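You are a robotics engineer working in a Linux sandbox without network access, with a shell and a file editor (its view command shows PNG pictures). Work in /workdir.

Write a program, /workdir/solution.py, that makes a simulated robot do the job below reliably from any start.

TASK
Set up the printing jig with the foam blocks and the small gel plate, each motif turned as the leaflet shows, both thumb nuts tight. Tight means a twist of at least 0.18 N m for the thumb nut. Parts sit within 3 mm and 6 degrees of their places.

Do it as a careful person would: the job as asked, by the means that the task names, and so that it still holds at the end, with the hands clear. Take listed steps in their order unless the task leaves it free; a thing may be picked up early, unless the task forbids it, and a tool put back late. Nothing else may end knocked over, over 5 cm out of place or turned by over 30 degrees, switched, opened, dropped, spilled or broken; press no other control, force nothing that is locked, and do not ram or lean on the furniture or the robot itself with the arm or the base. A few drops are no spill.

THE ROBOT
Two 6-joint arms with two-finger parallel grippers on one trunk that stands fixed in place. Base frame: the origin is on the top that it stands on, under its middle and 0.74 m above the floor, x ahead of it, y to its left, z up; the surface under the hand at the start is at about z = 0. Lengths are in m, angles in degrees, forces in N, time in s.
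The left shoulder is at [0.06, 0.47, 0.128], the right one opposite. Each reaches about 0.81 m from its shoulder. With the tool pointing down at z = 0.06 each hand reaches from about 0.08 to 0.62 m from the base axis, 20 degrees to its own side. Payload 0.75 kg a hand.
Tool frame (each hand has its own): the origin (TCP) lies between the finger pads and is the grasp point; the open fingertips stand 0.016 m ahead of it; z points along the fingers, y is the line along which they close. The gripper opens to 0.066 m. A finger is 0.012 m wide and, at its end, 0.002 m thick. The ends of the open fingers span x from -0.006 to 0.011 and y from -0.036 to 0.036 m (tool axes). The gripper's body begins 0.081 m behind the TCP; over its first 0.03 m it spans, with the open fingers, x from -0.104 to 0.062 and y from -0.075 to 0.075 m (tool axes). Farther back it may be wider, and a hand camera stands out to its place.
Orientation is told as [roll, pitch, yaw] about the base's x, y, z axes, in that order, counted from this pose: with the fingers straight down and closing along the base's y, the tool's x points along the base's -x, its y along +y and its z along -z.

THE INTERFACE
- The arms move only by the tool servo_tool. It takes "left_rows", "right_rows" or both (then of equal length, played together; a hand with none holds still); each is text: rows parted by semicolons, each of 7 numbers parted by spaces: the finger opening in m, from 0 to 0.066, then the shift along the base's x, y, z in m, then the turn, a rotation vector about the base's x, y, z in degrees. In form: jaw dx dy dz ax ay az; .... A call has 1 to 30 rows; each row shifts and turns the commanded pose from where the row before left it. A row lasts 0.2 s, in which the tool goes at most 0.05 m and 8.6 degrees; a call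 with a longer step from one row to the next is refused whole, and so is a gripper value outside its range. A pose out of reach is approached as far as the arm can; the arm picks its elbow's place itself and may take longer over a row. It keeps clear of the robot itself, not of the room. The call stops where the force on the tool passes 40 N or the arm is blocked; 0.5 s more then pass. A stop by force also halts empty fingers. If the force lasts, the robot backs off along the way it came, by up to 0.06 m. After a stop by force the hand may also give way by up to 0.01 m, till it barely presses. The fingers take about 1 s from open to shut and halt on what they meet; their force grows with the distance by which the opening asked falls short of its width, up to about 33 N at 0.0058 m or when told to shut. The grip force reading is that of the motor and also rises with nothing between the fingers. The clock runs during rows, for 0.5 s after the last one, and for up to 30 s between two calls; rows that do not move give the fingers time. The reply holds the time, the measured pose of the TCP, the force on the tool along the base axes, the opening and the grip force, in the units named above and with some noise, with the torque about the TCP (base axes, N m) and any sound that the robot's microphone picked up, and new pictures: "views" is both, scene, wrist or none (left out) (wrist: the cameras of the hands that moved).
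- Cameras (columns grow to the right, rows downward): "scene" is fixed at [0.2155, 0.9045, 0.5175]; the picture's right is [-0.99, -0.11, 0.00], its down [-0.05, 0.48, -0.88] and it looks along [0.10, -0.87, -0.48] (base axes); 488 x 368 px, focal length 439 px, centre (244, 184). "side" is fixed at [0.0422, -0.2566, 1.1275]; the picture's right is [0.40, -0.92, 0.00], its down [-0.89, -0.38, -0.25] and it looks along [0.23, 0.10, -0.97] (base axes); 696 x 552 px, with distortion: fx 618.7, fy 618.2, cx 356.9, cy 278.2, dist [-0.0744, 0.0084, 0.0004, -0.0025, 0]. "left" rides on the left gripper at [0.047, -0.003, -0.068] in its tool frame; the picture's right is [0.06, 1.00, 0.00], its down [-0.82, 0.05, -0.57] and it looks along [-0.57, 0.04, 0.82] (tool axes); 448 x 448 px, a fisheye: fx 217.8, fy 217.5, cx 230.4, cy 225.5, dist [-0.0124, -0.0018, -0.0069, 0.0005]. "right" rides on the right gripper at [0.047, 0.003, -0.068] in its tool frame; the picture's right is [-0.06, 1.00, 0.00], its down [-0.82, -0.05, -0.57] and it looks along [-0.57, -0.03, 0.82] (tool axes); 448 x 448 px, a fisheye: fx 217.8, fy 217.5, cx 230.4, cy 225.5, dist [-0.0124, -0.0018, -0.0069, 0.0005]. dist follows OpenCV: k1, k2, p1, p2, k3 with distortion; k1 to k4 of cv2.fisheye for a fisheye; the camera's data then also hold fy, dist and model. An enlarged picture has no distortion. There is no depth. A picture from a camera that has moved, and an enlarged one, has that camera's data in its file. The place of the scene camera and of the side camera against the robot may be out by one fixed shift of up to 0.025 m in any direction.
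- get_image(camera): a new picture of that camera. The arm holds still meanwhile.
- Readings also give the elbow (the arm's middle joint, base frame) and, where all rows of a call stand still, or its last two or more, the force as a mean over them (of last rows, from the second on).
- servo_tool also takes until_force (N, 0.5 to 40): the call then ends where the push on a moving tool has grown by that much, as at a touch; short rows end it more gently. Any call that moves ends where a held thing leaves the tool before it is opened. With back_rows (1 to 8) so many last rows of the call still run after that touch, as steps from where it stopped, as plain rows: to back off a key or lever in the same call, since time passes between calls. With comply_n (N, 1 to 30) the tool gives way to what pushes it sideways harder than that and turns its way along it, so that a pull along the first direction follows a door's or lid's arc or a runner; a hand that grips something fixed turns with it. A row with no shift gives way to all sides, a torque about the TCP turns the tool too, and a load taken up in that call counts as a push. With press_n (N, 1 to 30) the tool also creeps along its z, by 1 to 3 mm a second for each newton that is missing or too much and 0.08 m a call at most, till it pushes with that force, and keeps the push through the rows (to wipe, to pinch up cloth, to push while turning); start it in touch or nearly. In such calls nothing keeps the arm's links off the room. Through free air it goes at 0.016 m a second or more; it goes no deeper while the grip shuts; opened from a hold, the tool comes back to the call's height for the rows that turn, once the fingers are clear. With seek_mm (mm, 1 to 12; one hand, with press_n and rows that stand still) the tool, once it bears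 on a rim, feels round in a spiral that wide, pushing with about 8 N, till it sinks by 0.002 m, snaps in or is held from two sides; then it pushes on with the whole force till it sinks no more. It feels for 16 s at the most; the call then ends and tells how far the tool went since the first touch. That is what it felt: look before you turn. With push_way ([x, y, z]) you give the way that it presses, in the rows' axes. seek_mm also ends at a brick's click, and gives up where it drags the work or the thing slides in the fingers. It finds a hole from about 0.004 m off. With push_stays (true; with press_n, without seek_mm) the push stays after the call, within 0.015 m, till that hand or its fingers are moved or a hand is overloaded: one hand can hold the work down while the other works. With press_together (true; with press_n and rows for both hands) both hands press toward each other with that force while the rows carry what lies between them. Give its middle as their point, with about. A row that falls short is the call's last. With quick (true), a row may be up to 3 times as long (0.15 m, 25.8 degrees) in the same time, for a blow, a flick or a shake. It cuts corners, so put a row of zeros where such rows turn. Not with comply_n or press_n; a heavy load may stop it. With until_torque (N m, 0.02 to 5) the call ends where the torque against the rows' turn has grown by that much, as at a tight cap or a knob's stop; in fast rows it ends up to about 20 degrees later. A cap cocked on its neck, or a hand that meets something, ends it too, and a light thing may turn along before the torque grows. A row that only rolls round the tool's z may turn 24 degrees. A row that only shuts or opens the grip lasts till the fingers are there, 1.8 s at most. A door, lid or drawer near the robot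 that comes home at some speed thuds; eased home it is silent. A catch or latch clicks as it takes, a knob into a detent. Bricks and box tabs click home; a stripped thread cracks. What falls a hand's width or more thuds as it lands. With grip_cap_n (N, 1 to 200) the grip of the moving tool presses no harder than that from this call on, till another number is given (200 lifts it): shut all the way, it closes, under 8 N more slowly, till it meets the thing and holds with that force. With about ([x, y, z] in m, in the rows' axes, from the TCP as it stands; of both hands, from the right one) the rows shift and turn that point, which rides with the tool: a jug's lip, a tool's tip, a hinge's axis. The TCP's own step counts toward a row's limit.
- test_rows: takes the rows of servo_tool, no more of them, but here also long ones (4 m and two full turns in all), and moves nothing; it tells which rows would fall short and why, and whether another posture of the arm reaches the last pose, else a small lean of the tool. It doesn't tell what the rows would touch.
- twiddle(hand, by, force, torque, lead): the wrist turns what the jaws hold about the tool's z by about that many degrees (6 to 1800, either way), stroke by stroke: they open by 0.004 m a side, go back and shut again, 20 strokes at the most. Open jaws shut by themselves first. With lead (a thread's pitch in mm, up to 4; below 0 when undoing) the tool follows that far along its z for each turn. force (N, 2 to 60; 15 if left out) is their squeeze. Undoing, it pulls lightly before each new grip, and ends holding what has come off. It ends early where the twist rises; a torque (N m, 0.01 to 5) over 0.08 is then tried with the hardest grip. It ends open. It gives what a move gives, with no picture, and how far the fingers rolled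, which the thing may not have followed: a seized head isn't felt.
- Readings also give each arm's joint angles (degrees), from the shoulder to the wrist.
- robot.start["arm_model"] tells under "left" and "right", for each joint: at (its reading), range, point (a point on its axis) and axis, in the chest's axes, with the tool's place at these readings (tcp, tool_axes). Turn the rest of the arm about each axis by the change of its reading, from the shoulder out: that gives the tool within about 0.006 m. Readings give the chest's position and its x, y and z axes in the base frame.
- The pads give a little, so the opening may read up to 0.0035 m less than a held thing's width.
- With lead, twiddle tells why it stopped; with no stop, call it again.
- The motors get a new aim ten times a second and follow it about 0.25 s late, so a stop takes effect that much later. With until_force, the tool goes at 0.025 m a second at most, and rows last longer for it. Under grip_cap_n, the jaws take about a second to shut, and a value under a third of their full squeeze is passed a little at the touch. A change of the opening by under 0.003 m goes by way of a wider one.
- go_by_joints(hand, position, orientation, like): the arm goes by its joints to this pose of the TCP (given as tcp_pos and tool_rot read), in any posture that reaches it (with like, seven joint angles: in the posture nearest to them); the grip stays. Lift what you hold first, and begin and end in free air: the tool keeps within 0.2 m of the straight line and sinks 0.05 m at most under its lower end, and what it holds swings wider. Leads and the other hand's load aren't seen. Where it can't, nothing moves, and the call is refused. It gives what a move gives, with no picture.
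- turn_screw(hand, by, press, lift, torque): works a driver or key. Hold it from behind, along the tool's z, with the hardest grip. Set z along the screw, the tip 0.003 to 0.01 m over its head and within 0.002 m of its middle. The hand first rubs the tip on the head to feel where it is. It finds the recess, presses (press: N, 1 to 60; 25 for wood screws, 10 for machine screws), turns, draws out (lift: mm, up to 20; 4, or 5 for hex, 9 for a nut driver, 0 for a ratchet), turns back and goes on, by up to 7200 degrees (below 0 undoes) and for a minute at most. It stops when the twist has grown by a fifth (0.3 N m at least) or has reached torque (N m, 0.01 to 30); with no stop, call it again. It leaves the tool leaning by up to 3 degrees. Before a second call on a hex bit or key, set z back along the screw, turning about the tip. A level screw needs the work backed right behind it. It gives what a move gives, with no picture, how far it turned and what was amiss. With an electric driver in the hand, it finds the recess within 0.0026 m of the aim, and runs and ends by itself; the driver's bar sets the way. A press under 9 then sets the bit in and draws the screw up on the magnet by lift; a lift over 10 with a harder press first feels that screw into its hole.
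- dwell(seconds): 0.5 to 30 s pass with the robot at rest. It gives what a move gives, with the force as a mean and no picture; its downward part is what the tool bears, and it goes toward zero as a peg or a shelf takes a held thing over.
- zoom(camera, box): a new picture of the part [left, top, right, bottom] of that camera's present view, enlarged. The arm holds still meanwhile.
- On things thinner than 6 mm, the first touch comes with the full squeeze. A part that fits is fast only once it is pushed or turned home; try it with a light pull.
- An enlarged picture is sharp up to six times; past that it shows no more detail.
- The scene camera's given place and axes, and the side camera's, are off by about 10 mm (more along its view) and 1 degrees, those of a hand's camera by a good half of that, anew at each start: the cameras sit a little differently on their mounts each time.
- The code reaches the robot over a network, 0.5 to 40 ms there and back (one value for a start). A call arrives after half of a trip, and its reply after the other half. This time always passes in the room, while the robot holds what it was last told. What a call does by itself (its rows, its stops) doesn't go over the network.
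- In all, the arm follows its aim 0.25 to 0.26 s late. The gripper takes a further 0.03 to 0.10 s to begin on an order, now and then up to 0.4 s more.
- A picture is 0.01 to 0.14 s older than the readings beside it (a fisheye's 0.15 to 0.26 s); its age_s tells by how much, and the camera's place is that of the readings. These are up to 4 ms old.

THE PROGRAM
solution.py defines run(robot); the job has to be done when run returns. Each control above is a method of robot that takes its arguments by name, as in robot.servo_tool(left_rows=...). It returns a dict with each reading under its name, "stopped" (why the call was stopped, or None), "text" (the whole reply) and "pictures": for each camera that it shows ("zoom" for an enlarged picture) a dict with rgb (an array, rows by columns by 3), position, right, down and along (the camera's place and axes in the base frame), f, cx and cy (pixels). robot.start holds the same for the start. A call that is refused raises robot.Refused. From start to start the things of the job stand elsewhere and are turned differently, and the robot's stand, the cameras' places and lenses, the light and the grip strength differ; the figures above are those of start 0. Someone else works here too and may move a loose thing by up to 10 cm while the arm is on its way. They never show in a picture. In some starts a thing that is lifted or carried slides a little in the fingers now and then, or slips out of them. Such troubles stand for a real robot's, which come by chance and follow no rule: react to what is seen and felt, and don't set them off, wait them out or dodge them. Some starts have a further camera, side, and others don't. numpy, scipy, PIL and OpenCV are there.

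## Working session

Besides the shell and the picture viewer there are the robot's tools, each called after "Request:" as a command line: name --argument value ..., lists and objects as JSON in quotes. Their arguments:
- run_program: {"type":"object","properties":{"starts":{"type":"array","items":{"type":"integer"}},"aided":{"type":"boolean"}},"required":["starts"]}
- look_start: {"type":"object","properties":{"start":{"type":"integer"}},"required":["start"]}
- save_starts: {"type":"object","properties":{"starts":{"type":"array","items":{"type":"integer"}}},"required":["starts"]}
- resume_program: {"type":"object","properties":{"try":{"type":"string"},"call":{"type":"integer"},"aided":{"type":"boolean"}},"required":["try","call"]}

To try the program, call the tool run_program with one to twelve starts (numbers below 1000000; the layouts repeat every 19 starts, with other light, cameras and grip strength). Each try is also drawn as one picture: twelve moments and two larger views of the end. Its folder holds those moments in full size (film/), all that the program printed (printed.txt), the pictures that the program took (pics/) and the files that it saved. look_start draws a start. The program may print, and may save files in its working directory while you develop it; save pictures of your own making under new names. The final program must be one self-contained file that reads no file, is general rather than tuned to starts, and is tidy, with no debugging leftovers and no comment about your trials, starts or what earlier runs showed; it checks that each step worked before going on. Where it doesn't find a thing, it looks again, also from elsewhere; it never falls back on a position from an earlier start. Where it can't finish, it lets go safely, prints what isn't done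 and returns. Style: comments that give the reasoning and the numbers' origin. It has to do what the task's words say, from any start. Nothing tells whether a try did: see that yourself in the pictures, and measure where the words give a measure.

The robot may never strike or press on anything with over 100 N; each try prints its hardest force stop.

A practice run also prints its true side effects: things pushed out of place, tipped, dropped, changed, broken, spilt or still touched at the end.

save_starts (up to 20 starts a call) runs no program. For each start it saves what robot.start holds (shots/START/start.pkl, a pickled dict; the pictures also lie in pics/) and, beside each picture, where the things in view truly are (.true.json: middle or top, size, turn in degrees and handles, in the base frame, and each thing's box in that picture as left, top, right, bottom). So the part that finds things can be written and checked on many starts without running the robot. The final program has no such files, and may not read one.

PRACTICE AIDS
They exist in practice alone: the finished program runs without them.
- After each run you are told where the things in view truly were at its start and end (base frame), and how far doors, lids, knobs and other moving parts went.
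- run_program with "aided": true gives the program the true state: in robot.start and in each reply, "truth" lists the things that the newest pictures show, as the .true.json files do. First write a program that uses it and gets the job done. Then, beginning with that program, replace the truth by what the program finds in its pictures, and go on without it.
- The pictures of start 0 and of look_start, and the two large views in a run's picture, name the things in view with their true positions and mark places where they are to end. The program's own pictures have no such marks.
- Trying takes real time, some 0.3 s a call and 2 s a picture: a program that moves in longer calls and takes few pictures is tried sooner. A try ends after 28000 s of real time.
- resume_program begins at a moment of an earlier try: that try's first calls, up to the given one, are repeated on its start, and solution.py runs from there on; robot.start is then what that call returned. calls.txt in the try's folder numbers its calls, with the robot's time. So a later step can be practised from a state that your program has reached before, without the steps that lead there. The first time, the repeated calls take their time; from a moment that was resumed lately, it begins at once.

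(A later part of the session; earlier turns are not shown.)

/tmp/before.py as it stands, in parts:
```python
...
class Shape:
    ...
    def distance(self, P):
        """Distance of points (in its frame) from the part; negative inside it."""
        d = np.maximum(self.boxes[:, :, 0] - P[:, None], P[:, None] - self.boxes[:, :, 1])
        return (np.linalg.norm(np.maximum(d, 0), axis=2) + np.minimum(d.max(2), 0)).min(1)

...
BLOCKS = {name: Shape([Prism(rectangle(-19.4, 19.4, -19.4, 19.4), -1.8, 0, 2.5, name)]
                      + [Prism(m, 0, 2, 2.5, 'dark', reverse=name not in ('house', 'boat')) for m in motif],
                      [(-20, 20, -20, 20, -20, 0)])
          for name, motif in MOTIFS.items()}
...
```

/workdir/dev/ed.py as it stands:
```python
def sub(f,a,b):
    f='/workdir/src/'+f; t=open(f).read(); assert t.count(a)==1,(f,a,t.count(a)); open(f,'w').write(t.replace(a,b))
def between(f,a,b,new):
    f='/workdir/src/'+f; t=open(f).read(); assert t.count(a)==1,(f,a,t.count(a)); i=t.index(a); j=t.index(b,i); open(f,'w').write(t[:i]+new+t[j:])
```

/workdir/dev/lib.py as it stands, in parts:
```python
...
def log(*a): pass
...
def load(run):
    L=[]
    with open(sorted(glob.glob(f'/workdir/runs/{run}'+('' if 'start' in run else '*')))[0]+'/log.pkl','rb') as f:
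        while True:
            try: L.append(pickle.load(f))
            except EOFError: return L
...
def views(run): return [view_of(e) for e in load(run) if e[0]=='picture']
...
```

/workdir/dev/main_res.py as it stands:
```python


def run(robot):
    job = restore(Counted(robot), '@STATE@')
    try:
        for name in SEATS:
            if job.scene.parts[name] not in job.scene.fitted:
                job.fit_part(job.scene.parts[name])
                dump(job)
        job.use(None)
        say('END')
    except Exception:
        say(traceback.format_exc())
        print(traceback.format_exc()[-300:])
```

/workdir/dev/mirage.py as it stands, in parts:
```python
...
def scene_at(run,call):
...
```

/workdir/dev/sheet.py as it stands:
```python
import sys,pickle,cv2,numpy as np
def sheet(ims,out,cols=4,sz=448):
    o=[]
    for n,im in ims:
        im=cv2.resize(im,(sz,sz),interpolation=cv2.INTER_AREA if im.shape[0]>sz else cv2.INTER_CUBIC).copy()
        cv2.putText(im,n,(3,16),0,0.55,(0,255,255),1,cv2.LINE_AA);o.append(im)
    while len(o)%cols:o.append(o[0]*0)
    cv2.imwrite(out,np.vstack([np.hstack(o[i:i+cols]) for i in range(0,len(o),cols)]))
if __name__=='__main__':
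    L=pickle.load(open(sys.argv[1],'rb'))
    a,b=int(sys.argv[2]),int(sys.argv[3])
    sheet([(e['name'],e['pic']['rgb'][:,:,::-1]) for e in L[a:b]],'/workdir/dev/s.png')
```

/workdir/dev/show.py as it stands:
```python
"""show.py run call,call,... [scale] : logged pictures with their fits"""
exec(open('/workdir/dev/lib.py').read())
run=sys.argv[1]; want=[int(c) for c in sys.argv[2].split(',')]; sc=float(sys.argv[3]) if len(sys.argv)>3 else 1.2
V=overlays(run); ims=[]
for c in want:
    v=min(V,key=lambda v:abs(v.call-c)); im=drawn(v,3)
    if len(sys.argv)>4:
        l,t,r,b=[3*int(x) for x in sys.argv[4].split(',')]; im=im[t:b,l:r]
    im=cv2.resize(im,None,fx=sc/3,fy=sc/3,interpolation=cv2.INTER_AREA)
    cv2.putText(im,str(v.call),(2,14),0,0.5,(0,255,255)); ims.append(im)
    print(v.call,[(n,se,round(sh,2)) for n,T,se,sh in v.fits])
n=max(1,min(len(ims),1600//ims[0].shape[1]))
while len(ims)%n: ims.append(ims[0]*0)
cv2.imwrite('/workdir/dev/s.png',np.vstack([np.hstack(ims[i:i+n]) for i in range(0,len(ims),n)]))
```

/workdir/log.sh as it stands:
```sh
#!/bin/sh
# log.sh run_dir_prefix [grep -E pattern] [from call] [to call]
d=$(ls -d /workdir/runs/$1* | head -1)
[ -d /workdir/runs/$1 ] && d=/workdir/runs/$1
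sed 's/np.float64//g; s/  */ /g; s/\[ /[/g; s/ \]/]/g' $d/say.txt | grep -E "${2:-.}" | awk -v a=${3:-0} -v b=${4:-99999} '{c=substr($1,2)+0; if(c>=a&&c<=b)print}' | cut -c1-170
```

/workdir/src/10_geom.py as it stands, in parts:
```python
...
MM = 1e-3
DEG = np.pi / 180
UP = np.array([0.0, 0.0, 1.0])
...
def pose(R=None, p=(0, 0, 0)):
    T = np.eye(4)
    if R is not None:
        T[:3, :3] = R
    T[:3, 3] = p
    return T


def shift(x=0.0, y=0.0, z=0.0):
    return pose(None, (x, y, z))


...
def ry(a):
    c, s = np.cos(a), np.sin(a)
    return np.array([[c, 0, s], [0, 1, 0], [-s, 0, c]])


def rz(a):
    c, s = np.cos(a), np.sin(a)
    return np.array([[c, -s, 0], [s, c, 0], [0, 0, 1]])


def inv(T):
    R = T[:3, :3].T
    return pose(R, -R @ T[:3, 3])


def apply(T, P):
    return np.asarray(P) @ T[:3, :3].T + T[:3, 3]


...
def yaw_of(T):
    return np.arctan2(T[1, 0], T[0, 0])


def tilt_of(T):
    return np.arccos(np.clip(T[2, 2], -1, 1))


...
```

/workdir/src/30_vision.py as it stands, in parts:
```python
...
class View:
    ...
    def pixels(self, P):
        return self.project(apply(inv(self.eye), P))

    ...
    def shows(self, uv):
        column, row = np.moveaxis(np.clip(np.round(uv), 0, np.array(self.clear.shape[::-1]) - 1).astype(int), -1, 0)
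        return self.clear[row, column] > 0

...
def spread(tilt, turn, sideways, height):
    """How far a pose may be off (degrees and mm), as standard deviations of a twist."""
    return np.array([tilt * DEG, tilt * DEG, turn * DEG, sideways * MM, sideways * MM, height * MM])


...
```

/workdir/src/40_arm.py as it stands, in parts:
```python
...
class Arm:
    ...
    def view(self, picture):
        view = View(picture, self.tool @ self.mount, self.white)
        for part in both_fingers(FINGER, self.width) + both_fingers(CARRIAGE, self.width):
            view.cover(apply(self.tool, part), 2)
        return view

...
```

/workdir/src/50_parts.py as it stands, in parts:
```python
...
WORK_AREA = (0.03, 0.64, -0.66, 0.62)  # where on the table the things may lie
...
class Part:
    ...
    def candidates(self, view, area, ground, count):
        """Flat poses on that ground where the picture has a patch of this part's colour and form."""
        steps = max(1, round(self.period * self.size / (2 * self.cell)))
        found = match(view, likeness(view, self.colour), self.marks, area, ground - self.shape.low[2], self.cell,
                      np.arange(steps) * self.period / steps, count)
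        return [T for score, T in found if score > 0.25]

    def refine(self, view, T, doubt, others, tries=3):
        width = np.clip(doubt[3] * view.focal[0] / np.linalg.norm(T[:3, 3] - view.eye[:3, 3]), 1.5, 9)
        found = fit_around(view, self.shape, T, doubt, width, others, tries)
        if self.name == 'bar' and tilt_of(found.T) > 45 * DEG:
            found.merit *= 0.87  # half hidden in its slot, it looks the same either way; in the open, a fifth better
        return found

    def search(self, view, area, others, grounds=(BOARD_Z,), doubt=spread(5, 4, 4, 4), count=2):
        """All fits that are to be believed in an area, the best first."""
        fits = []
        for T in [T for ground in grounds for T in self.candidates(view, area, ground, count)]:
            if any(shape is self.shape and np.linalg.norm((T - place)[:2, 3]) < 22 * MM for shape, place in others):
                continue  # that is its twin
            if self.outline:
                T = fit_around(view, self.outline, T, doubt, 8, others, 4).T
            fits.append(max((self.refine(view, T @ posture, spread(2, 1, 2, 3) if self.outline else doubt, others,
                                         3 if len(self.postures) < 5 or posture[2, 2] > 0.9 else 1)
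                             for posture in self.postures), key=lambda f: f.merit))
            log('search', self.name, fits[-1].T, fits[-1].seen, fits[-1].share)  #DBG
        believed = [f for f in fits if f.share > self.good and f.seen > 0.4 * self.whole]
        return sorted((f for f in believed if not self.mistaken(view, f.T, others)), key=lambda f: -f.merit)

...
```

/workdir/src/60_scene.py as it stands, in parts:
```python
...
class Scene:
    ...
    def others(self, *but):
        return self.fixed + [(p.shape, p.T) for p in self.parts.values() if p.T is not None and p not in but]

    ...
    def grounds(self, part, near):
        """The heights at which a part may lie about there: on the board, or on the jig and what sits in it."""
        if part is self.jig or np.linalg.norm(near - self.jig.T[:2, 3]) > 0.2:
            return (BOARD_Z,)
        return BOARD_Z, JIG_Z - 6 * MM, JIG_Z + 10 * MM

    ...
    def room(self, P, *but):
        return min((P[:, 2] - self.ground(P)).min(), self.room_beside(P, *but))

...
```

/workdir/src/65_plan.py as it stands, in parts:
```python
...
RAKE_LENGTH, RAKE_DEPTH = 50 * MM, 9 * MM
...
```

View /workdir/dev/s.png

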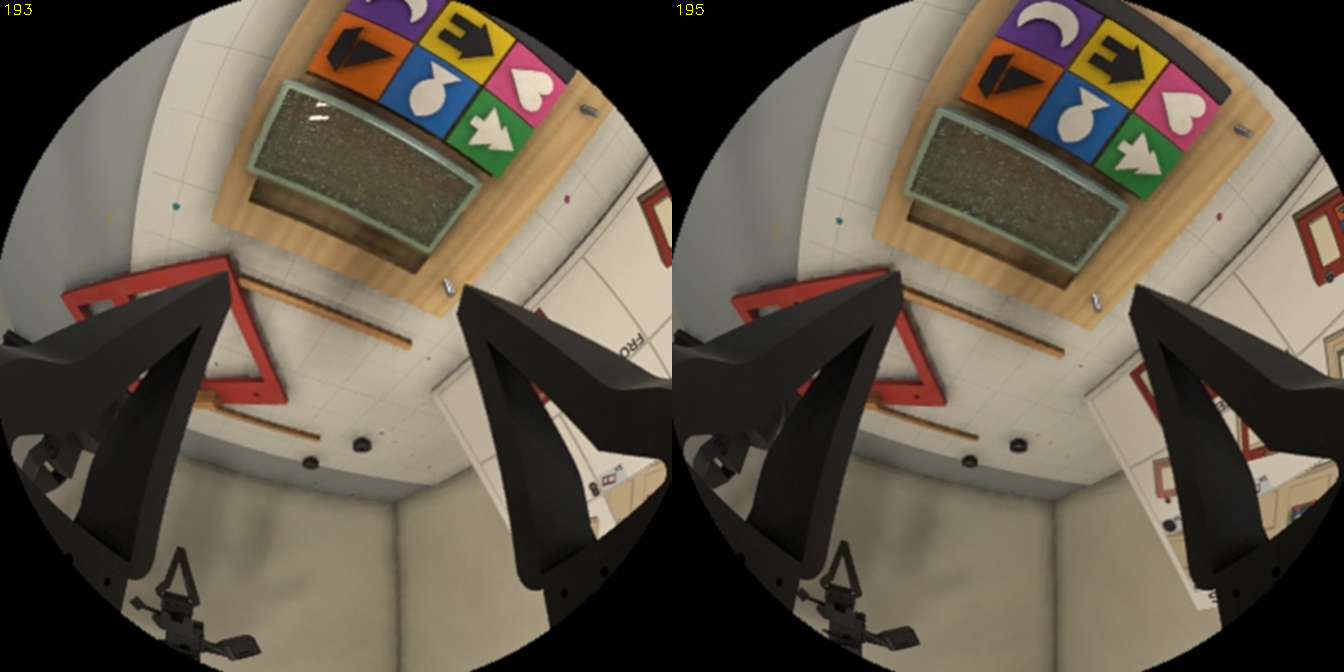

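```bash
cd /workdir; cat dev/lib.py | head -40; cat > dev/t108.py <<'E'
exec(open('/workdir/dev/mirage.py').read().split("if __name__")[0])
sc=scene_at('043_start108',195)
print([ (n,None if p.T is None else (p.T[:3,3]/MM).round()) for n,p in sc.parts.items()])
import pickle
L=pickle.load(open('/workdir/runs/043_start108/log.pkl','rb'))
print(type(L), len(L))
for e in L[-8:]: print(str(e)[:400])
E
python3 dev/t108.py; sed -n 1,60p dev/ksim.py
```

```text
import glob,pickle,sys,time,os
def log(*a): pass
for _f in sorted(glob.glob('/workdir/src/[1-8]*.py')): exec(compile(open(_f).read(),_f,'exec'))
np.set_printoptions(suppress=True,precision=2,linewidth=190)
sys.path.insert(0,'/workdir/dev')
from sheet import sheet
TRUTH=pickle.load(open('/workdir/dev/truth.pkl','rb'))
class Fake:
    def __init__(s,start): s.start=start
def start_of(s): return pickle.load(open(f'/workdir/shots/{s}/start.pkl','rb'))
def canvas(v,sc=2,mask=True):
    im=v.rgb[:,:,::-1].copy()
    if mask: im[v.clear==0]=im[v.clear==0]//2+np.uint8([60,0,0])
    return cv2.resize(im,None,fx=sc,fy=sc,interpolation=cv2.INTER_CUBIC)
def draw(im,v,shape,T,col=(0,255,0)):
    sc=im.shape[0]/v.rgb.shape[0]
    P=shape.edges((inv(T)@v.eye)[:3,3])[0]
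    for u in v.pixels(apply(T,P)):
        if np.all(np.abs(u)<3000): cv2.circle(im,tuple(int(a) for a in np.round(((u+0.5)*sc-0.5)*8)),6,col,-1,cv2.LINE_AA,3)
    return im
def load(run):
    L=[]
    with open(sorted(glob.glob(f'/workdir/runs/{run}'+('' if 'start' in run else '*')))[0]+'/log.pkl','rb') as f:
        while True:
            try: L.append(pickle.load(f))
            except EOFError: return L
def view_of(e,cal=None):
    hand,p,q,w,off,mount,white=e[3:10]
    a=Arm.__new__(Arm);a.hand,a.q,a.width,a.offsets,a.mount,a.white=hand,q,w,off,mount,white
    if cal: a.offsets,a.mount=cal
    v=a.view(dict(p,rgb=cv2.imdecode(p['rgb'],1)));v.arm=a;v.call=e[2];return v
def views(run): return [view_of(e) for e in load(run) if e[0]=='picture']
NAMES={'jig':'printing jig','frame':'red paper frame','bar':'black lock bar','gel':'small gel plate','heart':'pink heart block','tree':'green tree block','house':'yellow house block','fish':'blue fish block','moon':'purple moon block','boat':'orange boat block'}
def board_of(s): return np.array(TRUTH[s%19].get('white work board',{}).get('centre',[.423,.002])[:2])
def overlays(run,sc=3):
    """pictures with the fits logged after them"""
    out=[];P=make_parts()
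    for e in load(run):
        if e[0]=='picture': v=view_of(e);v.fits=[];out.append(v)
        if e[0]=='stud': out[-1].fits.append(('stud',)+tuple(e[4]))
[('jig', array([320.,   4.,  28.])), ('frame', array([ 209., -271.,   17.])), ('bar', None), ('gel', None), ('heart', None), ('tree', None), ('house', None), ('fish', None), ('moon', None), ('boat', None), ('nut', array([ 438., -431.,   22.])), ('other nut', array([ 476., -339.,   22.]))]
<class 'tuple'> 9
4.2
1
right
16
[[-1.    0.    0.01  0.28]
 [ 0.    1.    0.   -0.47]
 [-0.01  0.   -1.    0.2 ]
 [ 0.    0.    0.    1.  ]]
[[-1.    0.   -0.    0.28]
 [ 0.    1.    0.   -0.47]
 [ 0.   -0.   -1.    0.2 ]
 [ 0.    0.    0.    1.  ]]
0.0661
None
"""ksim.py first last : the motion logic on made-up layouts, with ideal arms and eyes"""
import sys,traceback
exec(open('/workdir/dev/t6.py').read().split("if __name__")[0])
from multiprocessing import Pool
NOTES=[]
def say(*a):
    if a[0] in('SETBACK','plan','plan righting','screw'): NOTES.append(a)
SMALLS=[n for n in SEATS if n!='frame']
def clear(sc,p,T,gap):
    pts=p.shape.points(8*MM);P=apply(T,pts[pts[:,2]<p.shape.low[2]+MM]);P=np.vstack([P+(0,0,h) for h in(0.002,0.012)])
    keep=sc.fixed
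    if p.name=='frame': sc.fixed=[keep[0],keep[1],keep[3]]
    r=sc.room_beside(P,p); sc.fixed=keep
    return r>gap and .04<T[0,3]<.62 and -.6<T[1,3]<.56
def lay(sc,p,x,y,yaw):
    if p.name=='jig': return flat(x,y,JIG_Z,yaw)
    if p.name=='frame': return flat(x,y,.021,yaw)
    return flat(x,y,sc.ground(np.array([x,y,0]))-p.shape.low[2],yaw)
def layout(s,R):
    if s<19: return true_scene(s)
    sc=Scene();sc.set_board((R.choice([.423,.473]),R.choice([.002,-.048])))
    for n in ['jig','frame']+SMALLS:
        p=sc.parts[n]
        for k in range(500):
            i=R.randint(19);src=true_scene.cache[i]
            m=n if n in('jig','frame') else R.choice(list(NUTS) if n in NUTS else SMALLS[:-2])
            xy=src.parts[m].T[:2,3]-src.board+sc.board+R.randn(2)*(.012 if n=='jig' else .025)
            yaw=R.uniform(-np.pi,np.pi) if R.rand()<.7 else -np.pi/2
            T=lay(sc,p,*xy,yaw)
            if n in NUTS and R.rand()<.06: T=flat(*xy,T[2,3]+p.shape.low[2],yaw)@resting(NUT,rx(90*DEG))
            if n=='bar' and s%7==0: T=flat(*xy,T[2,3]+p.shape.low[2],yaw)@resting(BAR,ry(90*DEG))
            if clear(sc,p,T,8*MM): p.T=T;break
        else: return layout(s,R)
    return sc
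true_scene.cache=[true_scene(i) for i in range(19)]
class V: pass
def one(s):
    global fit_around
    R=np.random.RandomState(s);NOTES.clear();t0=time.time()
    job=Job(Fake(start_of(s%19)));sc=job.scene=layout(s,R);stat=dict(rows=0,room=1,elbow=999,where=None)
    for a in job.arms: a.offsets=R.randn(6)*[.5,.5,.5,1.5,1.5,1.5]*DEG;a.between=0
    def follow(self,poses,jaw=None,free=True,rest=1):
        for T in poses:
            q=joints_at(self.hand,T)-self.offsets;stat['elbow']=min(stat['elbow'],q[2]/DEG);stat['rows']+=1
            if (q<LOWEST-[2*DEG,2*DEG,8*DEG,2*DEG,2*DEG,2*DEG]).any() or (q>HIGHEST+2*DEG).any(): NOTES.append(('LIMIT',q/DEG))
            hp=apply(T,HAND_POINTS);r=sc.room(hp,*sc.parts.values())
            if r<stat['room']: stat['room'],stat['where']=r,T[:3,3]
        self.q=joints_at(self.hand,(shift(*R.randn(3)*.0005)@poses[-1]) if poses else self.tool)-self.offsets
        if jaw is not None: self.jaw=jaw;self.width=jaw
    def grip(self,jaw,**k):
        if jaw>0: self.between=0
        self.jaw,self.width=jaw,max(jaw,self.between)
    def look(self):
        v=V();v.eye=self.tool@self.mount;return v
    Arm.follow,Arm.grip,Arm.look=follow,grip,look
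    def close_on(grasp,opening):
        grasp.arm.between=grasp.width-MM;Worker.close_on(job,grasp,opening)
    job.close_on=close_on
    def move(p,near,r):
        for k in range(100):
```

```bash
cd /workdir; ./log.sh 043_start110 '.' 80 200 | cut -c1-180 | head -90
```

```text
[80 190s p29] PLACED heart [0.37 0.36 -0.] [-1.19 0.56 0.21]
[80 190s p29] plan fish ('left', 90, 0, 8.5) 2.25 True
[83 198s p30] review found boat [334.18 173.21 29.04] 0.78 [335.56 170.19 26.01]
[83 198s p30] seen fish [-3.98 -0.36 0.13] [-2.04 2.41 0.33] tilt 1.81 z 27.78 0.05
[86 204s p30] grip [-0.8 -1.54 0.58] width 38.80
[87 207s p30] STOPPED stopped in row 13 (left hand): the held thing left the tool; the commanded pose is now the measured one
[87 207s p30] SETBACK stopped in row 13 (left hand): the held thing left the tool; the commanded pose is now the measured one
[90 212s p31] sought fish []
[92 217s p32] sought fish []
[95 226s p33] sought fish []
[97 231s p34] sought fish []
[99 234s p35] sought fish []
[101 237s p36] sought fish []
[103 240s p37] sought fish []
[105 243s p38] sought fish []
[107 246s p39] sought fish []
[109 249s p40] sought fish []
[113 260s p41] sought fish []
[115 263s p42] sought fish []
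[117 266s p43] sought fish []
[119 269s p44] sought fish []
[121 271s p45] sought fish []
[123 273s p46] sought fish []
[126 281s p47] sought fish []
[128 284s p48] sought fish [0.35]
[128 284s p48] spot fish 1 [380.04 137.41 26.87] -18 6 0.35
[128 284s p48] plan fish ('left', 270, 20, 5) 17.75 True
[130 289s p49] doubt fish 102 0.49
[132 294s p50] sought fish []
[134 299s p51] sought fish [0.33 0.23]
[134 299s p51] spot fish 2 [378.53 138.82 29.95] -27 5 0.33
[134 299s p51] plan fish ('left', 270, 10, 8.5) 15.29 True
[136 304s p52] doubt fish 102 0.45
[138 309s p53] sought fish []
[140 314s p54] sought fish [0.22 0.15]
[140 314s p54] spot fish 2 [378.61 138.91 30.18] -27 5 0.22
[140 314s p54] plan fish ('left', 270, 0, 8.5) 14.25 True
[142 319s p55] doubt fish 102 0.46
[144 324s p56] sought fish []
[146 329s p57] sought fish [0.12 0.03]
[146 329s p57] spot fish 2 [378.46 138.96 29.65] -26 4 0.12
[146 329s p57] plan fish ('left', 270, 0, 5) 15.93 True
[148 334s p58] doubt fish 102 0.48
[150 338s p59] sought fish []
[152 344s p60] sought fish [0.03 -0.05]
[152 344s p60] spot fish 2 [378.4 138.77 29.95] -27 5 0.03
[152 344s p60] plan fish ('left', 270, 10, 8.5) 15.42 True
[154 348s p61] doubt fish 102 0.45
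[156 353s p62] sought fish []
[158 359s p63] sought fish [-0.07 -0.15]
[158 359s p63] spot fish 2 [378.63 138.93 30.15] -26 4 -0.07
[158 359s p63] plan fish ('left', 270, 10, 8.5) 15.27 True
[160 363s p64] doubt fish 102 0.46
[162 368s p65] sought fish []
[164 374s p66] sought fish [-0.17 -0.25]
[164 374s p66] spot fish 2 [379.08 138.43 30.44] -26 5 -0.17
[164 374s p66] SETBACK the fish does not stay where it is seen
[164 374s p66] plan fish ('left', 270, 0, 8.5) 23.92 True
[166 378s p67] doubt fish 102 0.44
[168 383s p68] sought fish []
[170 389s p69] sought fish [-0.28 -0.36]
[170 389s p69] spot fish 2 [378.67 138.97 30.24] -26 5 -0.28
[170 389s p69] plan fish ('left', 0, 0, 5) 24.07 True
[172 396s p70] doubt fish 102 0.32
[174 399s p71] sought fish []
[176 405s p72] sought fish [-0.38 -0.47]
[176 405s p72] spot fish 2 [378.66 139.06 29.84] -27 4 -0.38
[176 405s p72] plan fish ('left', 0, 0, 5) 24.65 True
[178 412s p73] doubt fish 102 0.32
[180 415s p74] sought fish []
[182 420s p75] sought fish [-0.46 -0.55]
[182 420s p75] spot fish 2 [378.58 138.83 29.53] -26 4 -0.46
[182 420s p75] plan fish ('left', 0, 0, 5) 24.95 True
[184 428s p76] doubt fish 102 0.31
[186 431s p77] sought fish []
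[188 436s p78] sought fish [-0.57 -0.66]
[188 436s p78] spot fish 2 [378.64 138.73 30.29] -27 5 -0.57
[188 436s p78] plan fish ('left', 0, 0, 5) 24.20 True
[190 443s p79] doubt fish 102 0.32
[192 446s p80] sought fish []
[194 452s p81] sought fish [-0.65 -0.75]
[194 452s p81] spot fish 2 [378.56 138.85 29.82] -26 4 -0.65
[194 452s p81] plan fish ('left', 0, 0, 5) 24.70 True
[196 459s p82] doubt fish 102 0.33
[198 462s p83] sought fish []
[200 468s p84] sought fish [-0.77 -0.87]
[200 468s p84] spot fish 2 [378.46 138.9 29.88] -27 5 -0.77
[200 468s p84] SETBACK the fish does not stay where it is seen
[200 468s p84] plan fish ('left', 90, -10, 8.5) 30.38 True
```

```bash
cd /workdir; ./log.sh 043_start110 'spot|SETB|seen|plan |PLACED' 380 470 | cut -c1-180 | head -50; python3 dev/show.py 043_start110 90,128,130,134,172,83 1.1
```

```text
[381 1018s p168] spot fish 2 [378.65 138.8 30.11] -26 5 -3.57
[381 1018s p168] plan fish ('left', 270, 20, 8.5) 56.13 True
[387 1034s p171] spot fish 2 [378.49 138.8 29.69] -27 4 -3.67
[387 1034s p171] plan fish ('left', 0, -10, 5) 56.35 True
[393 1052s p174] spot fish 2 [378.56 138.83 29.83] -27 4 -3.77
[393 1052s p174] SETBACK the fish does not stay where it is seen
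[393 1052s p174] plan fish ('left', 270, 20, 8.5) 61.29 True
[399 1068s p177] spot fish 2 [378.68 138.79 29.72] -26 4 -3.88
[399 1068s p177] plan fish ('left', 270, 20, 8.5) 61.36 True
[405 1085s p180] spot fish 2 [378.39 138.84 29.76] -27 4 -3.96
[405 1085s p180] plan fish ('left', 270, 20, 8.5) 61.38 True
[411 1101s p183] spot fish 2 [378.49 138.57 29.48] -27 4 -4.08
[411 1101s p183] plan fish ('left', 270, 20, 8.5) 61.54 True
[417 1118s p186] spot fish 2 [378.57 138.96 30.] -27 5 -4.17
[417 1118s p186] plan fish ('left', 270, 20, 8.5) 61.21 True
[423 1134s p189] spot fish 2 [379.47 137.98 29.62] -27 4 -4.28
[423 1134s p189] plan fish ('left', 270, -10, 5) 60.76 True
[425 1139s p190] seen fish [-21.52 -3.04 1.33] [-0.28 -0.73 4.48] tilt 25.09 z 34.15 0.05
[425 1139s p190] SETBACK the fish does not stay where it is seen
[425 1139s p190] plan fish ('left', 180, 30, 5) 67.92 True
[428 1155s p191] seen fish [-13.49 0.81 0.92] [-0.46 1.48 0.42] tilt 38.56 z 33.89 None
[428 1155s p191] plan fish ('left', 180, 10, 5) 62.83 True
[430 1159s p192] seen fish [-1.56 -0.44 -0.15] [-0.05 -1.19 1.07] tilt 40.12 z 35.47 0.05
[443 1178s p194] PLACED fish [0.19 -3.02 -0.] [0.37 -1.63 0.05]
[449 1187s p195] PLACED fish [0.18 1.17 0.29] [0.6 -3.06 -0.29]
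[449 1187s p195] plan house ('left', 90, 0, 5) 9.25 True
[451 1194s p196] seen house [-1.41 1.67 -0.3] [-2.34 1.53 1.26] tilt 0.62 z 24.80 0.05
[464 1212s p198] PLACED house [-0.58 0.49 0.] [-2.01 0.03 -0.06]
[464 1212s p198] plan boat ('left', 90, 0, 8.5) 2.25 True
[466 1216s p199] seen boat [0.95 -0.57 -0.18] [-1.13 2.35 -0.75] tilt 0.60 z 26.58 0.05
90 []
128 []
130 []
134 []
172 []
83 [('fish', 102, np.float64(0.84))]
```

View /workdir/dev/s.png

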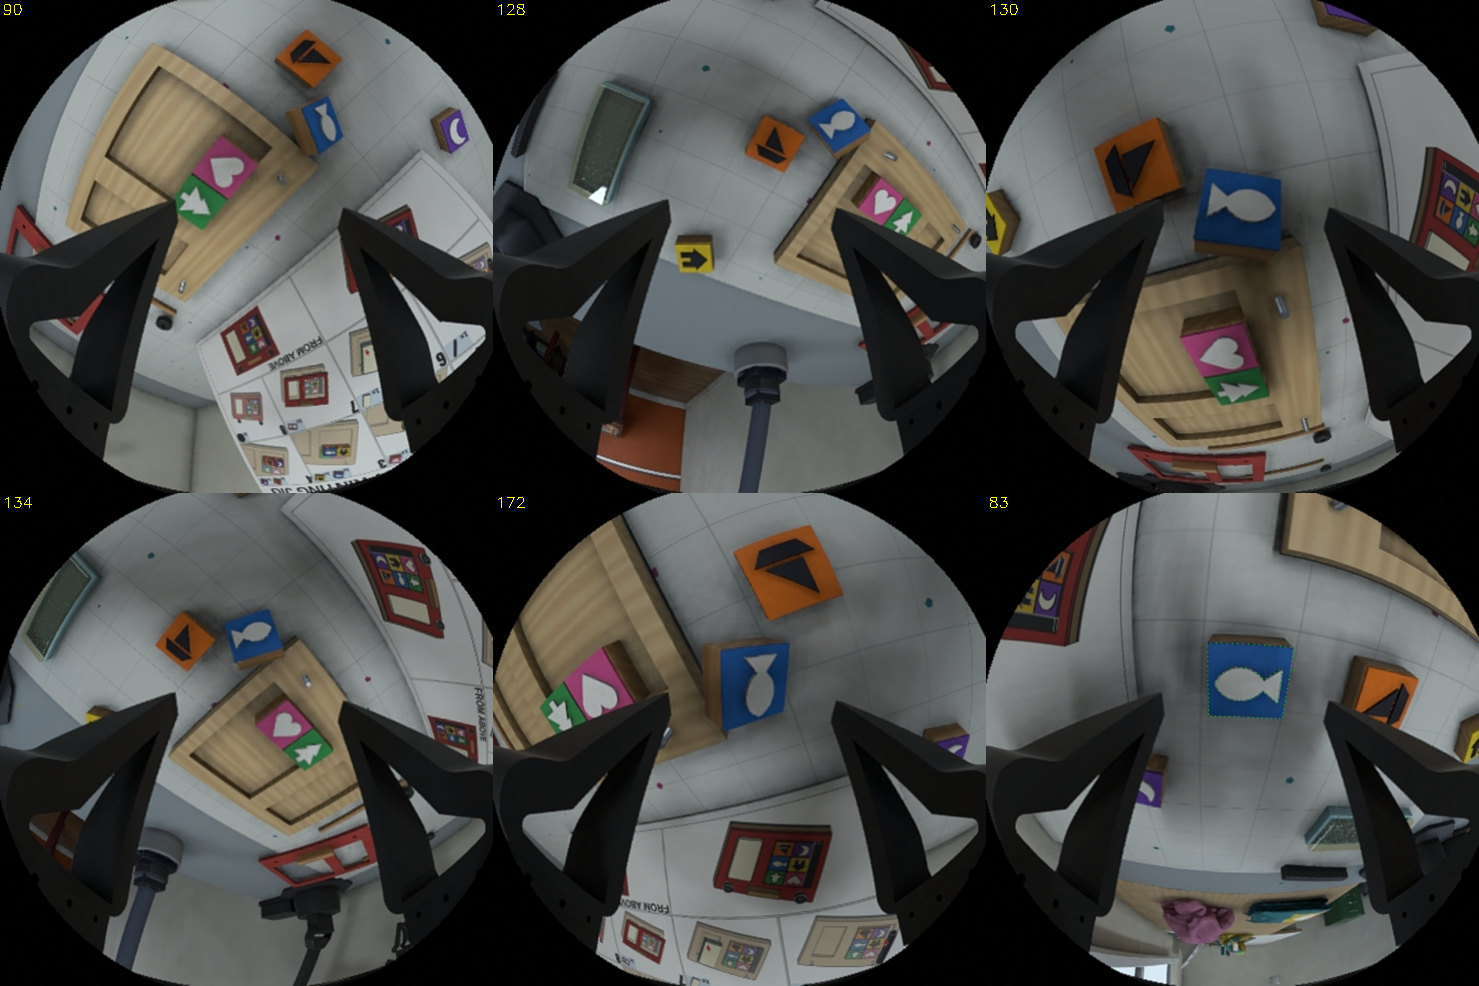

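```bash
cd /workdir; sed -n 100,228p src/30_vision.py; grep -n "def spread" -A4 src/*.py; grep -n "def tilt_of" -A3 src/*.py
```

```text
                self.cues[name] = -2 * np.minimum(self.tone.max(2), 0.6)
            else:
                self.cues[name] = -2 * self.tone.mean(2)
        return self.cues[name]

    def edges_near(self, shape, T, reach, others):
        """For each point on the edges that the shape at T would show: how it moves across its edge in the
        picture with a small twist of the shape, and the places and weights of the picture's edges within reach."""
        to_camera = inv(self.eye) @ T
        P, D, out, owner = shape.edges(inv(to_camera)[:3, 3])
        keep = self.shows(self.project(apply(to_camera, P)))
        for other, place in others:
            if keep.any():
                keep[keep] = ~other.hides(apply(inv(place) @ T, P[keep]), (inv(place) @ self.eye)[:3, 3], MM)
        steps = np.arange(-reach - 1, reach + 1.01, 0.5)
        if not keep.any():
            return np.zeros((0, 6)), np.zeros((0, len(steps) - 4)), np.zeros((0, len(steps) - 4))
        P, D, out, owner = P[keep], D[keep], out[keep], owner[keep]
        uv = self.project(apply(to_camera, P))
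        slope = np.stack([self.project(apply(to_camera, P + 1e-5 * e)) - uv for e in np.eye(3)], 2) / 1e-5
        along = unit(np.einsum('nij,nj->ni', slope, D))
        normal = along[:, ::-1] * (-1, 1)
        normal *= np.where(np.einsum('ni,nij,nj->n', normal, slope, out) < 0, -1, 1)[:, None]
        pull = np.einsum('ni,nij->nj', normal, slope)
        line = uv[:, None] + steps[:, None] * normal[:, None]
        profile = sum(self.sample(self.tone, line + k * along[:, None]) for k in (-1.2, 0, 1.2)) / 3
        rise = np.linalg.norm(profile[:, 2:] - profile[:, :-2], axis=2)
        before, here, after = rise[:, :-2], rise[:, 1:-1], rise[:, 2:]
        places = steps[2:-2] + 0.5 * np.clip(0.5 * (before - after) / (before - 2 * here + after - 1e-9), -1, 1)
        weights = ((here > before) & (here >= after) & (here > 0.012)) * np.minimum(here / 0.06, 1)
        weights *= self.shows(line[:, 2:-2])
        for i, (name, sense) in enumerate(shape.cues):
            mine = owner == i
            if name and mine.any():
                cue = sum(self.sample(self.cue(name), line[mine] + k * along[mine, None], cv2.INTER_LINEAR)
                          for k in (-1.2, 1.2)) / 2
                weights[mine] *= np.clip(sense * (cue[:, :-4] - cue[:, 4:]) / 0.15, 0.03, 1)
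        return np.c_[np.cross(P, pull), pull], places, weights


class Fit:
    """A shape's pose, with the number of its edge points in view and the share of them that the picture bears out."""

    def __init__(self, T, seen, share):
        self.T, self.seen, self.share = T, seen, share
        self.merit = seen * (share - 0.4)  # edges that aren't there count against a fit


def spread(tilt, turn, sideways, height):
    """How far a pose may be off (degrees and mm), as standard deviations of a twist."""
    return np.array([tilt * DEG, tilt * DEG, turn * DEG, sideways * MM, sideways * MM, height * MM])


def fit(view, shape, expected, doubt, width, others=(), start=None):
    """Move a shape from where it is expected till its edges lie on the picture's.

    Each edge point is drawn to the picture's edges within about width pixels; that width then narrows."""
    T = expected if start is None else start
    for width in [width * 0.6 ** k for k in range(9) if width * 0.6 ** k > 0.8] + [0.7, 0.6]:
        J, places, weights = view.edges_near(shape, T, np.ceil(3 * width), others)
        moved, x = untwist(inv(expected) @ T), np.zeros(6)
        noise = max(2 * width, 1.5) ** 2  # neighbouring points err alike, so each counts for less than it seems
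        for _ in range(4):
            near = weights * np.exp(-0.5 * ((places - (J @ x)[:, None]) / width) ** 2)
            total = near.sum(1)
            trust = total / (total + 0.15) / noise
            aim = (near * places).sum(1) / (total + 1e-9)
            x = np.linalg.solve(J.T @ (J * trust[:, None]) + np.diag(doubt ** -2.0),
                                J.T @ (trust * aim) - moved / doubt ** 2)
        T = T @ twist(x)
    return Fit(T, len(J), (total / (total + 0.15)).mean() if len(J) else 0.0)


def fit_around(view, shape, expected, doubt, width, others=(), tries=8):
    """The best of several fits that start scattered by the doubt, as one alone may stick on wrong edges."""
    scatter = np.random.RandomState(0).randn(tries, 6) * doubt * 0.7
    scatter[0] = 0
    return max((fit(view, shape, expected, doubt, width, others, expected @ twist(x)) for x in scatter),
               key=lambda f: f.merit)


def likeness(view, name):
    """A picture that runs from -1 to 1 with how much each pixel looks like a thing of this colour."""
    if name not in COLOURS:  # the dark parts and the gel have little colour
        measure = (cv2.blur(view.chroma @ GREEN, (3, 3)) / 0.3 - 1.6 if name == 'gel'
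                   else -np.log(view.light / 0.42 + 0.01) / 0.5)
        return np.clip(np.minimum(measure, (0.1 - np.linalg.norm(view.chroma, axis=2)) / 0.02), -1, 1)
    colour = np.float32(COLOURS[name])
    along = view.cue(name)
    aside = np.linalg.norm(view.chroma - along[..., None] * colour, axis=2) / np.linalg.norm(colour)
    return np.clip(np.minimum((along - 0.5) / 0.2, (0.4 * along - aside) / 0.12), -1, 1)


def ground_grid(area, z, cell):
    x, y = np.meshgrid(np.arange(area[0], area[1], cell), np.arange(area[2], area[3], cell))
    return np.stack([x, y, np.full_like(x, z)], -1)


def match(view, evidence, marks, area, z, cell, yaws, count):
    """Flat poses at height z, with scores up to 1, where the evidence, seen from above, agrees with a pattern.

    marks are the pattern's outlines (mm), each with the evidence due in it; later ones cover earlier ones."""
    radius = int(max(np.linalg.norm(outline, axis=1).max() for outline, _ in marks) * MM / cell) + 1
    ground = ground_grid(np.add(area, np.array([-1, 1, -1, 1]) * radius * cell), z, cell)
    above = view.sample((evidence * view.clear).astype(np.float32), view.pixels(ground), cv2.INTER_LINEAR)
    # Seen at a flatter angle than 30 degrees, a thing's sides hide its form.
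    above *= np.linalg.norm(ground - view.eye[:3, 3], axis=2) < 2 * (view.eye[2, 3] - z)
    patterns = []
    for yaw in yaws:
        pattern = np.zeros((2 * radius + 1,) * 2, np.float32)
        for outline, due in marks:
            corners = np.array(outline) @ rz(yaw)[:2, :2].T * MM / cell + radius
            cv2.fillPoly(pattern, [np.round(corners * 16).astype(np.int32)], due, shift=4)
        # Both signs weigh the same, so that an even patch scores nothing.
        patterns.append(pattern / 2 / np.where(pattern > 0, pattern[pattern > 0].sum(), -pattern[pattern < 0].sum()))
    # Only the places with enough of the colour around them are worth turning the pattern on.
    amount = cv2.boxFilter((above > 0).astype(np.float32), -1, (2 * radius,) * 2, normalize=False)
    worth = amount[radius:-radius, radius:-radius] > 0.35 * (patterns[0] > 0).sum()
    found = []
    for left, top, wide, high, _ in cv2.connectedComponentsWithStats(worth.astype(np.uint8))[2][1:]:
        patch = above[top:top + high + 2 * radius, left:left + wide + 2 * radius]
        scores = np.array([cv2.matchTemplate(patch, pattern, cv2.TM_CCORR) for pattern in patterns])
        best, turn = scores.max(0), scores.argmax(0)
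        for _ in range(count):
            row, column = np.unravel_index(best.argmax(), best.shape)
            found.append((best[row, column], pose(rz(yaws[turn[row, column]]),
                                                  ground[top + row + radius, left + column + radius])))
            cv2.circle(best, (int(column), int(row)), max(3, radius * 2 // 3), -1, -1)
    return sorted(found, key=lambda f: -f[0])[:count]
src/30_vision.py:148:def spread(tilt, turn, sideways, height):
src/30_vision.py-149-    """How far a pose may be off (degrees and mm), as standard deviations of a twist."""
src/30_vision.py-150-    return np.array([tilt * DEG, tilt * DEG, turn * DEG, sideways * MM, sideways * MM, height * MM])
src/30_vision.py-151-
src/30_vision.py-152-
src/10_geom.py:90:def tilt_of(T):
src/10_geom.py-91-    return np.arccos(np.clip(T[2, 2], -1, 1))
src/10_geom.py-92-
src/10_geom.py-93-
```

```bash
cd /workdir; cat > dev/t110.py <<'E'
exec(open('/workdir/dev/mirage.py').read().split("if __name__")[0])
run='043_start110'
sc=scene_at(run,130); part=sc.parts['fish']
V=[v for v in views(run) if 88<v.call<135 or v.call in (170,172,174,176,202,425,428,430)]
truth=np.array([0.379,0.138,0.035])
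for v in V:
    u=v.pixels(truth[None])
    if not v.shows(u)[0]: continue
    t=time.time()
    c=[T for g in sc.grounds(part,truth[:2]) for T in part.candidates(v,WORK_AREA,g,2)]
    fs=part.search(v,WORK_AREA,sc.others(part),sc.grounds(part,truth[:2]))
    print(v.call,'dist %.2f'%np.linalg.norm(v.eye[:3,3]-truth),len(c),[((f.T[:3,3]/MM).round(),round(yaw_of(f.T)/DEG),round(tilt_of(f.T)/DEG),f.seen,round(float(f.share),2)) for f in fs],'%.1fs'%(time.time()-t),flush=True)
E
OMP_NUM_THREADS=1 python3 dev/t110.py
```

```text
90 dist 0.20 5 [] 1.3s
92 dist 0.20 5 [] 1.4s
95 dist 0.21 3 [] 0.9s
97 dist 0.19 4 [] 1.2s
99 dist 0.22 6 [] 1.4s
103 dist 0.29 0 [] 0.3s
105 dist 0.29 6 [(array([384., 144.,  43.]), -25, 21, 102, 0.77), (array([387., 160.,  58.]), -29, 15, 102, 0.68)] 1.1s
107 dist 0.36 6 [] 1.3s
117 dist 0.47 0 [] 0.3s
126 dist 0.20 5 [] 1.3s
128 dist 0.21 6 [(array([380., 137.,  27.]), -18, 6, 102, 0.61)] 1.4s
130 dist 0.11 5 [] 1.5s
132 dist 0.20 6 [] 1.4s
134 dist 0.19 6 [(array([379., 139.,  30.]), -27, 5, 102, 0.65), (array([379., 140.,  36.]), -26, 3, 102, 0.63)] 1.4s
170 dist 0.20 6 [(array([379., 139.,  30.]), -26, 5, 102, 0.65), (array([379., 140.,  36.]), -25, 3, 102, 0.64)] 1.4s
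172 dist 0.12 4 [] 1.2s
174 dist 0.19 6 [] 1.4s
176 dist 0.20 6 [(array([379., 139.,  30.]), -27, 4, 102, 0.64), (array([380., 140.,  36.]), -26, 3, 102, 0.62)] 1.4s
425 dist 0.11 6 [(array([379., 138.,  34.]), -25, 25, 102, 0.62), (array([380., 138.,  36.]), -26, 24, 102, 0.6)] 1.6s
428 dist 0.12 6 [] 1.8s
430 dist 0.11 6 [] 1.7s
```

```bash
cd /workdir; cp -r src src_old_043; cat > /tmp/e1.py <<'E'
exec(open('/workdir/dev/ed.py').read())
sub('50_parts.py','''            log('search', self.name, fits[-1].T, fits[-1].seen, fits[-1].share)  #DBG
''','''            if self.name in (*BLOCKS, 'gel') and fits[-1].share < self.good + 0.12:
                fits[-1] = max([fits[-1], *self.leaning(view, T, others)], key=lambda f: f.merit)
            log('search', self.name, fits[-1].T, fits[-1].seen, fits[-1].share)  #DBG
''')
sub('50_parts.py','''    def search(self, view, area,''','''    def leaning(self, view, T, others):
        """Fits about the flat pose T for a part that has fallen and leans on the jig's edge, or on anything that near."""
        ray = T[:3, 3] - view.eye[:3, 3]
        T = shift(*(7 * MM * ray / ray[2])) @ T
        if any(shape.distance(apply(inv(place), T[None, :3, 3]))[0] < self.size for shape, place in others):
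            leans = [pose(rz(heading * DEG) @ ry(30 * DEG) @ rz(-heading * DEG)) for heading in range(0, 360, 45)]
            fits = [self.refine(view, T @ lean @ posture, spread(10, 8, 4, 5), others, 1)
                    for lean in leans for posture in self.postures]
            for found in sorted(fits, key=lambda f: -f.merit)[:3]:
                found = self.refine(view, found.T, spread(6, 4, 2, 4), others)
                if found.share > self.good + 0.1:
                    yield found

    def search(self, view, area,''')
E
python3 /tmp/e1.py; OMP_NUM_THREADS=1 python3 dev/t110.py
```

```text
90 dist 0.20 5 [(array([379., 140.,  32.]), -25, 40, 102, 0.81)] 3.0s
92 dist 0.20 5 [(array([378., 140.,  33.]), -24, 40, 102, 0.83)] 3.0s
95 dist 0.21 3 [(array([379., 141.,  31.]), -24, 39, 102, 0.78)] 1.9s
97 dist 0.19 4 [(array([378., 138.,  35.]), -25, 40, 102, 0.8)] 2.9s
99 dist 0.22 6 [] 2.4s
103 dist 0.29 0 [] 0.3s
105 dist 0.29 6 [(array([383., 136.,  36.]), -25, 37, 102, 0.86), (array([384., 144.,  43.]), -25, 21, 102, 0.77), (array([387., 160.,  58.]), -29, 15, 102, 0.68)] 2.3s
107 dist 0.36 6 [(array([383., 141.,  35.]), -25, 40, 102, 0.85), (array([371., 156.,  47.]), -27, 41, 102, 0.78)] 2.5s
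117 dist 0.47 0 [] 0.3s
126 dist 0.20 5 [(array([377., 139.,  33.]), -24, 41, 102, 0.82)] 2.9s
128 dist 0.21 6 [(array([380., 140.,  34.]), -25, 42, 102, 0.87)] 2.9s
130 dist 0.11 5 [(array([379., 139.,  34.]), -25, 41, 102, 0.83)] 3.5s
132 dist 0.20 6 [(array([379., 139.,  34.]), -25, 41, 102, 0.85)] 3.0s
134 dist 0.19 6 [(array([379., 139.,  34.]), -25, 41, 102, 0.86), (array([379., 140.,  36.]), -26, 3, 102, 0.63)] 3.5s
170 dist 0.20 6 [(array([379., 139.,  34.]), -25, 41, 102, 0.86), (array([379., 140.,  36.]), -25, 3, 102, 0.64)] 3.7s
172 dist 0.12 4 [(array([379., 139.,  35.]), -25, 40, 102, 0.79)] 3.7s
174 dist 0.19 6 [(array([379., 139.,  33.]), -25, 41, 102, 0.85)] 3.8s
176 dist 0.20 6 [(array([379., 139.,  35.]), -25, 41, 102, 0.86), (array([380., 140.,  36.]), -26, 3, 102, 0.62)] 3.3s
425 dist 0.11 6 [(array([380., 139.,  35.]), -24, 41, 102, 0.85), (array([380., 138.,  36.]), -26, 24, 102, 0.6)] 5.1s
428 dist 0.12 6 [(array([379., 139.,  34.]), -25, 41, 102, 0.86)] 4.5s
430 dist 0.11 6 [(array([379., 139.,  36.]), -24, 41, 100, 0.84)] 4.4s
```

```bash
cd /workdir; cat > dev/tlean.py <<'E'
exec(open('/workdir/dev/mirage.py').read().split("if __name__")[0])
from multiprocessing import Pool
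def one(run):
    fs=sorted(int(re.search(r'_(\d+)\.pkl',f)[1]) for f in glob.glob(f'/workdir/runs/{run}/state_*.pkl'))
    sc=scene_at(run,fs[0]); n=0; out=[]; tried=0
    for v in [v for v in views(run) if v.call<=fs[0]]:
        for name in (*BLOCKS,'gel'):
            part=sc.parts[name]
            for f in part.search(v,WORK_AREA,sc.others(part)):
                n+=1
                if tilt_of(f.T)>15*DEG: out.append((v.call,name,(f.T[:3,3]/MM).round(),None if part.T is None else (part.T[:3,3]/MM).round(),round(tilt_of(f.T)/DEG),f.seen,round(float(f.share),2),round(float(np.linalg.norm(f.T[:3,3]-v.eye[:3,3])),2)))
    print(run,n,len(out)); [print('   ',o) for o in out]; sys.stdout.flush()
Pool(2).map(one,[f'043_start{s}' for s in range(105,113)],1)
E
OMP_NUM_THREADS=1 timeout 560 python3 dev/tlean.py
```

```text
043_start105 40 0
043_start106 53 5
    (13, 'gel', array([332.,  77.,  22.]), array([324.,  76.,  25.]), 28, 222, 0.64, 0.3)
    (15, 'gel', array([325.,  74.,  28.]), array([324.,  76.,  25.]), 23, 201, 0.66, 0.25)
    (19, 'gel', array([331.,  89.,  32.]), array([324.,  76.,  25.]), 24, 126, 0.71, 0.39)
    (28, 'gel', array([325.,  77.,  19.]), array([324.,  76.,  25.]), 17, 200, 0.75, 0.28)
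    (38, 'gel', array([328.,  75.,  14.]), array([324.,  76.,  25.]), 39, 198, 0.64, 0.28)
043_start107 35 0
043_start108 39 0
043_start109 44 0
043_start110 55 0
043_start111 54 0
043_start112 38 0
```

```bash
cd /workdir; cat > dev/t108.py <<'E'
exec(open('/workdir/dev/mirage.py').read().split("if __name__")[0])
sc=scene_at('043_start108',195)
V={v.call:v for v in views('043_start108')}
v=V[195]; part=sc.parts['gel']
f=part.search(v,WORK_AREA,sc.others(part),sc.grounds(part,np.array([.3,-.03])))[0]
part.T=f.T; print(f.T[:3,3]/MM,tilt_of(f.T)/DEG,f.share, (inv(sc.jig.T)@f.T)[:3,3]/MM)
body=apply(part.T,part.hull)
for heading in np.arange(0,360,15)*DEG:
    path=[body+s*rz(heading)[:,0] for s in np.linspace(0,RAKE_LENGTH,7)]
    print(round(heading/DEG),np.array([sc.room(P+4*MM*UP,part) for P in path])/MM)
E
OMP_NUM_THREADS=1 python3 dev/t108.py
```

```text
[302.14 -30.97  38.7 ] 11.506502831752275 0.7218982985741095 [ 34.3  -18.2   10.66]
0 [-4.08 -4.11 -4.15 -4.18 -4.22 -4.25 -4.22]
15 [-4.08 -4.12 -4.17 -4.21 -4.26 -4.3  -4.55]
30 [-4.08 -4.07 -4.18 -4.6  -5.81 -5.76 -5.63]
45 [-4.08 -2.32 -4.19 -5.85 -5.8  -7.74 -8.55]
60 [-4.08 -2.51 -5.83 -5.78 -7.33 -8.61 -8.55]
75 [-4.08 -3.53 -5.84 -5.79 -8.6  -8.56 -9.  ]
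90 [-4.08 -3.53 -5.86 -5.82 -8.56 -8.52 -9.03]
105 [-4.08 -3.52 -5.81 -5.77 -8.6  -8.57 -9.04]
120 [-4.08 -3.5  -5.83 -5.81 -7.57 -8.56 -8.55]
135 [-4.08 -3.49 -4.21 -5.78 -5.78 -8.35 -8.56]
150 [-4.08 -3.85 -3.54 -4.98 -5.83 -5.77 -5.78]
165 [-4.08 -4.05 -3.57 -3.49 -3.54 -3.93 -5.65]
180 [-4.08 -4.04 -4.01 -3.97 -3.93 -3.9  -3.86]
195 [-4.08 -4.03 -3.99 -3.94 -3.9  -3.85 -3.81]
210 [-4.08 -4.03 -3.97 -3.92 -3.87 -3.38 -3.4 ]
225 [-4.08 -4.02 -3.97 -3.4  -3.34 -3.36 -3.31]
240 [-4.08 -4.02 -3.97 -3.4  -3.35 -3.29 -2.42]
255 [-4.08 -4.03 -3.98 -3.34 -3.29 -3.16 -3.26]
270 [-4.08 -4.04 -3.79 -3.36 -3.32 -3.28 -3.24]
285 [-4.08 -4.05 -4.02 -0.67 -0.61 -2.65 -3.89]
300 [-4.08 -4.06 -4.04 -4.02 -4.01 -3.99 -3.97]
315 [-4.08 -4.07 -4.07 -4.06 -4.06 -4.06 -4.05]
330 [-4.08 -4.09 -4.1  -4.11 -4.12 -4.13 -4.14]
345 [-4.08 -4.1  -4.12 -4.15 -4.17 -4.2  -4.15]
```

```bash
cd /workdir; cat res.sh; cat build.py; ls runs/043_start108/*.pkl; ./log.sh 043_start106 'gel' | cut -c1-160 | head
```

```text
#!/bin/sh
# res.sh state.pkl [main]
sed "s#@STATE@#/workdir/runs/$1#" ${2:-dev/main_res.py} > dev/_main.py && python3 build.py dev/_main.py
"""build.py [final | main.py]: joins src/*.py into solution.py"""
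import glob,sys,re
arg=sys.argv[1] if len(sys.argv)>1 else None
files=sorted(glob.glob('/workdir/src/[0-8]*.py'))
files+=[arg] if arg and arg!='final' else sorted(glob.glob('/workdir/src/9*.py'))
text=''.join(open(f).read() for f in files)
if arg=='final':
    text=''.join(l for l in text.splitlines(True) if '#DBG' not in l)
else:
    text+='\n\n'+open('/workdir/dev/dbg.py').read()
compile(text,'solution.py','exec')
open('/workdir/solution.py','w').write(text);print(len(text.splitlines()),'lines')
runs/043_start108/log.pkl
runs/043_start108/state_0_47.pkl
runs/043_start108/state_1_63.pkl
runs/043_start108/state_2_78.pkl
runs/043_start108/state_3_93.pkl
runs/043_start108/state_4_107.pkl
runs/043_start108/state_5_124.pkl
runs/043_start108/state_6_141.pkl
runs/043_start108/state_7_161.pkl
[47 102s p22] spot gel 9 [324.37 76.42 24.58] 95 7 0.39
[160 348s p43] plan gel ('left', 90, 30, 10.5) 7.14 True
[162 353s p44] seen gel [-9.57 1.93 -0.59] [-1.24 1.39 -3.75] tilt 2.60 z 20.99 0.07
[169 372s p45] hold gel 207 0.68 [2.35 0.12 -0.41] [-0.05 0.65 -2.6] tip in part [0.08 -5.84 3.03] w 54.00
[171 374s p46] hold gel 207 0.66 [-0.29 -0.1 0.09] [-0.13 0.2 -0.17] tip in part [0.21 -6.06 3.17] w 54.00
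[181 386s p47] PLACED gel [0.16 0.62 0.] [-2.12 -1.37 0.57]
```

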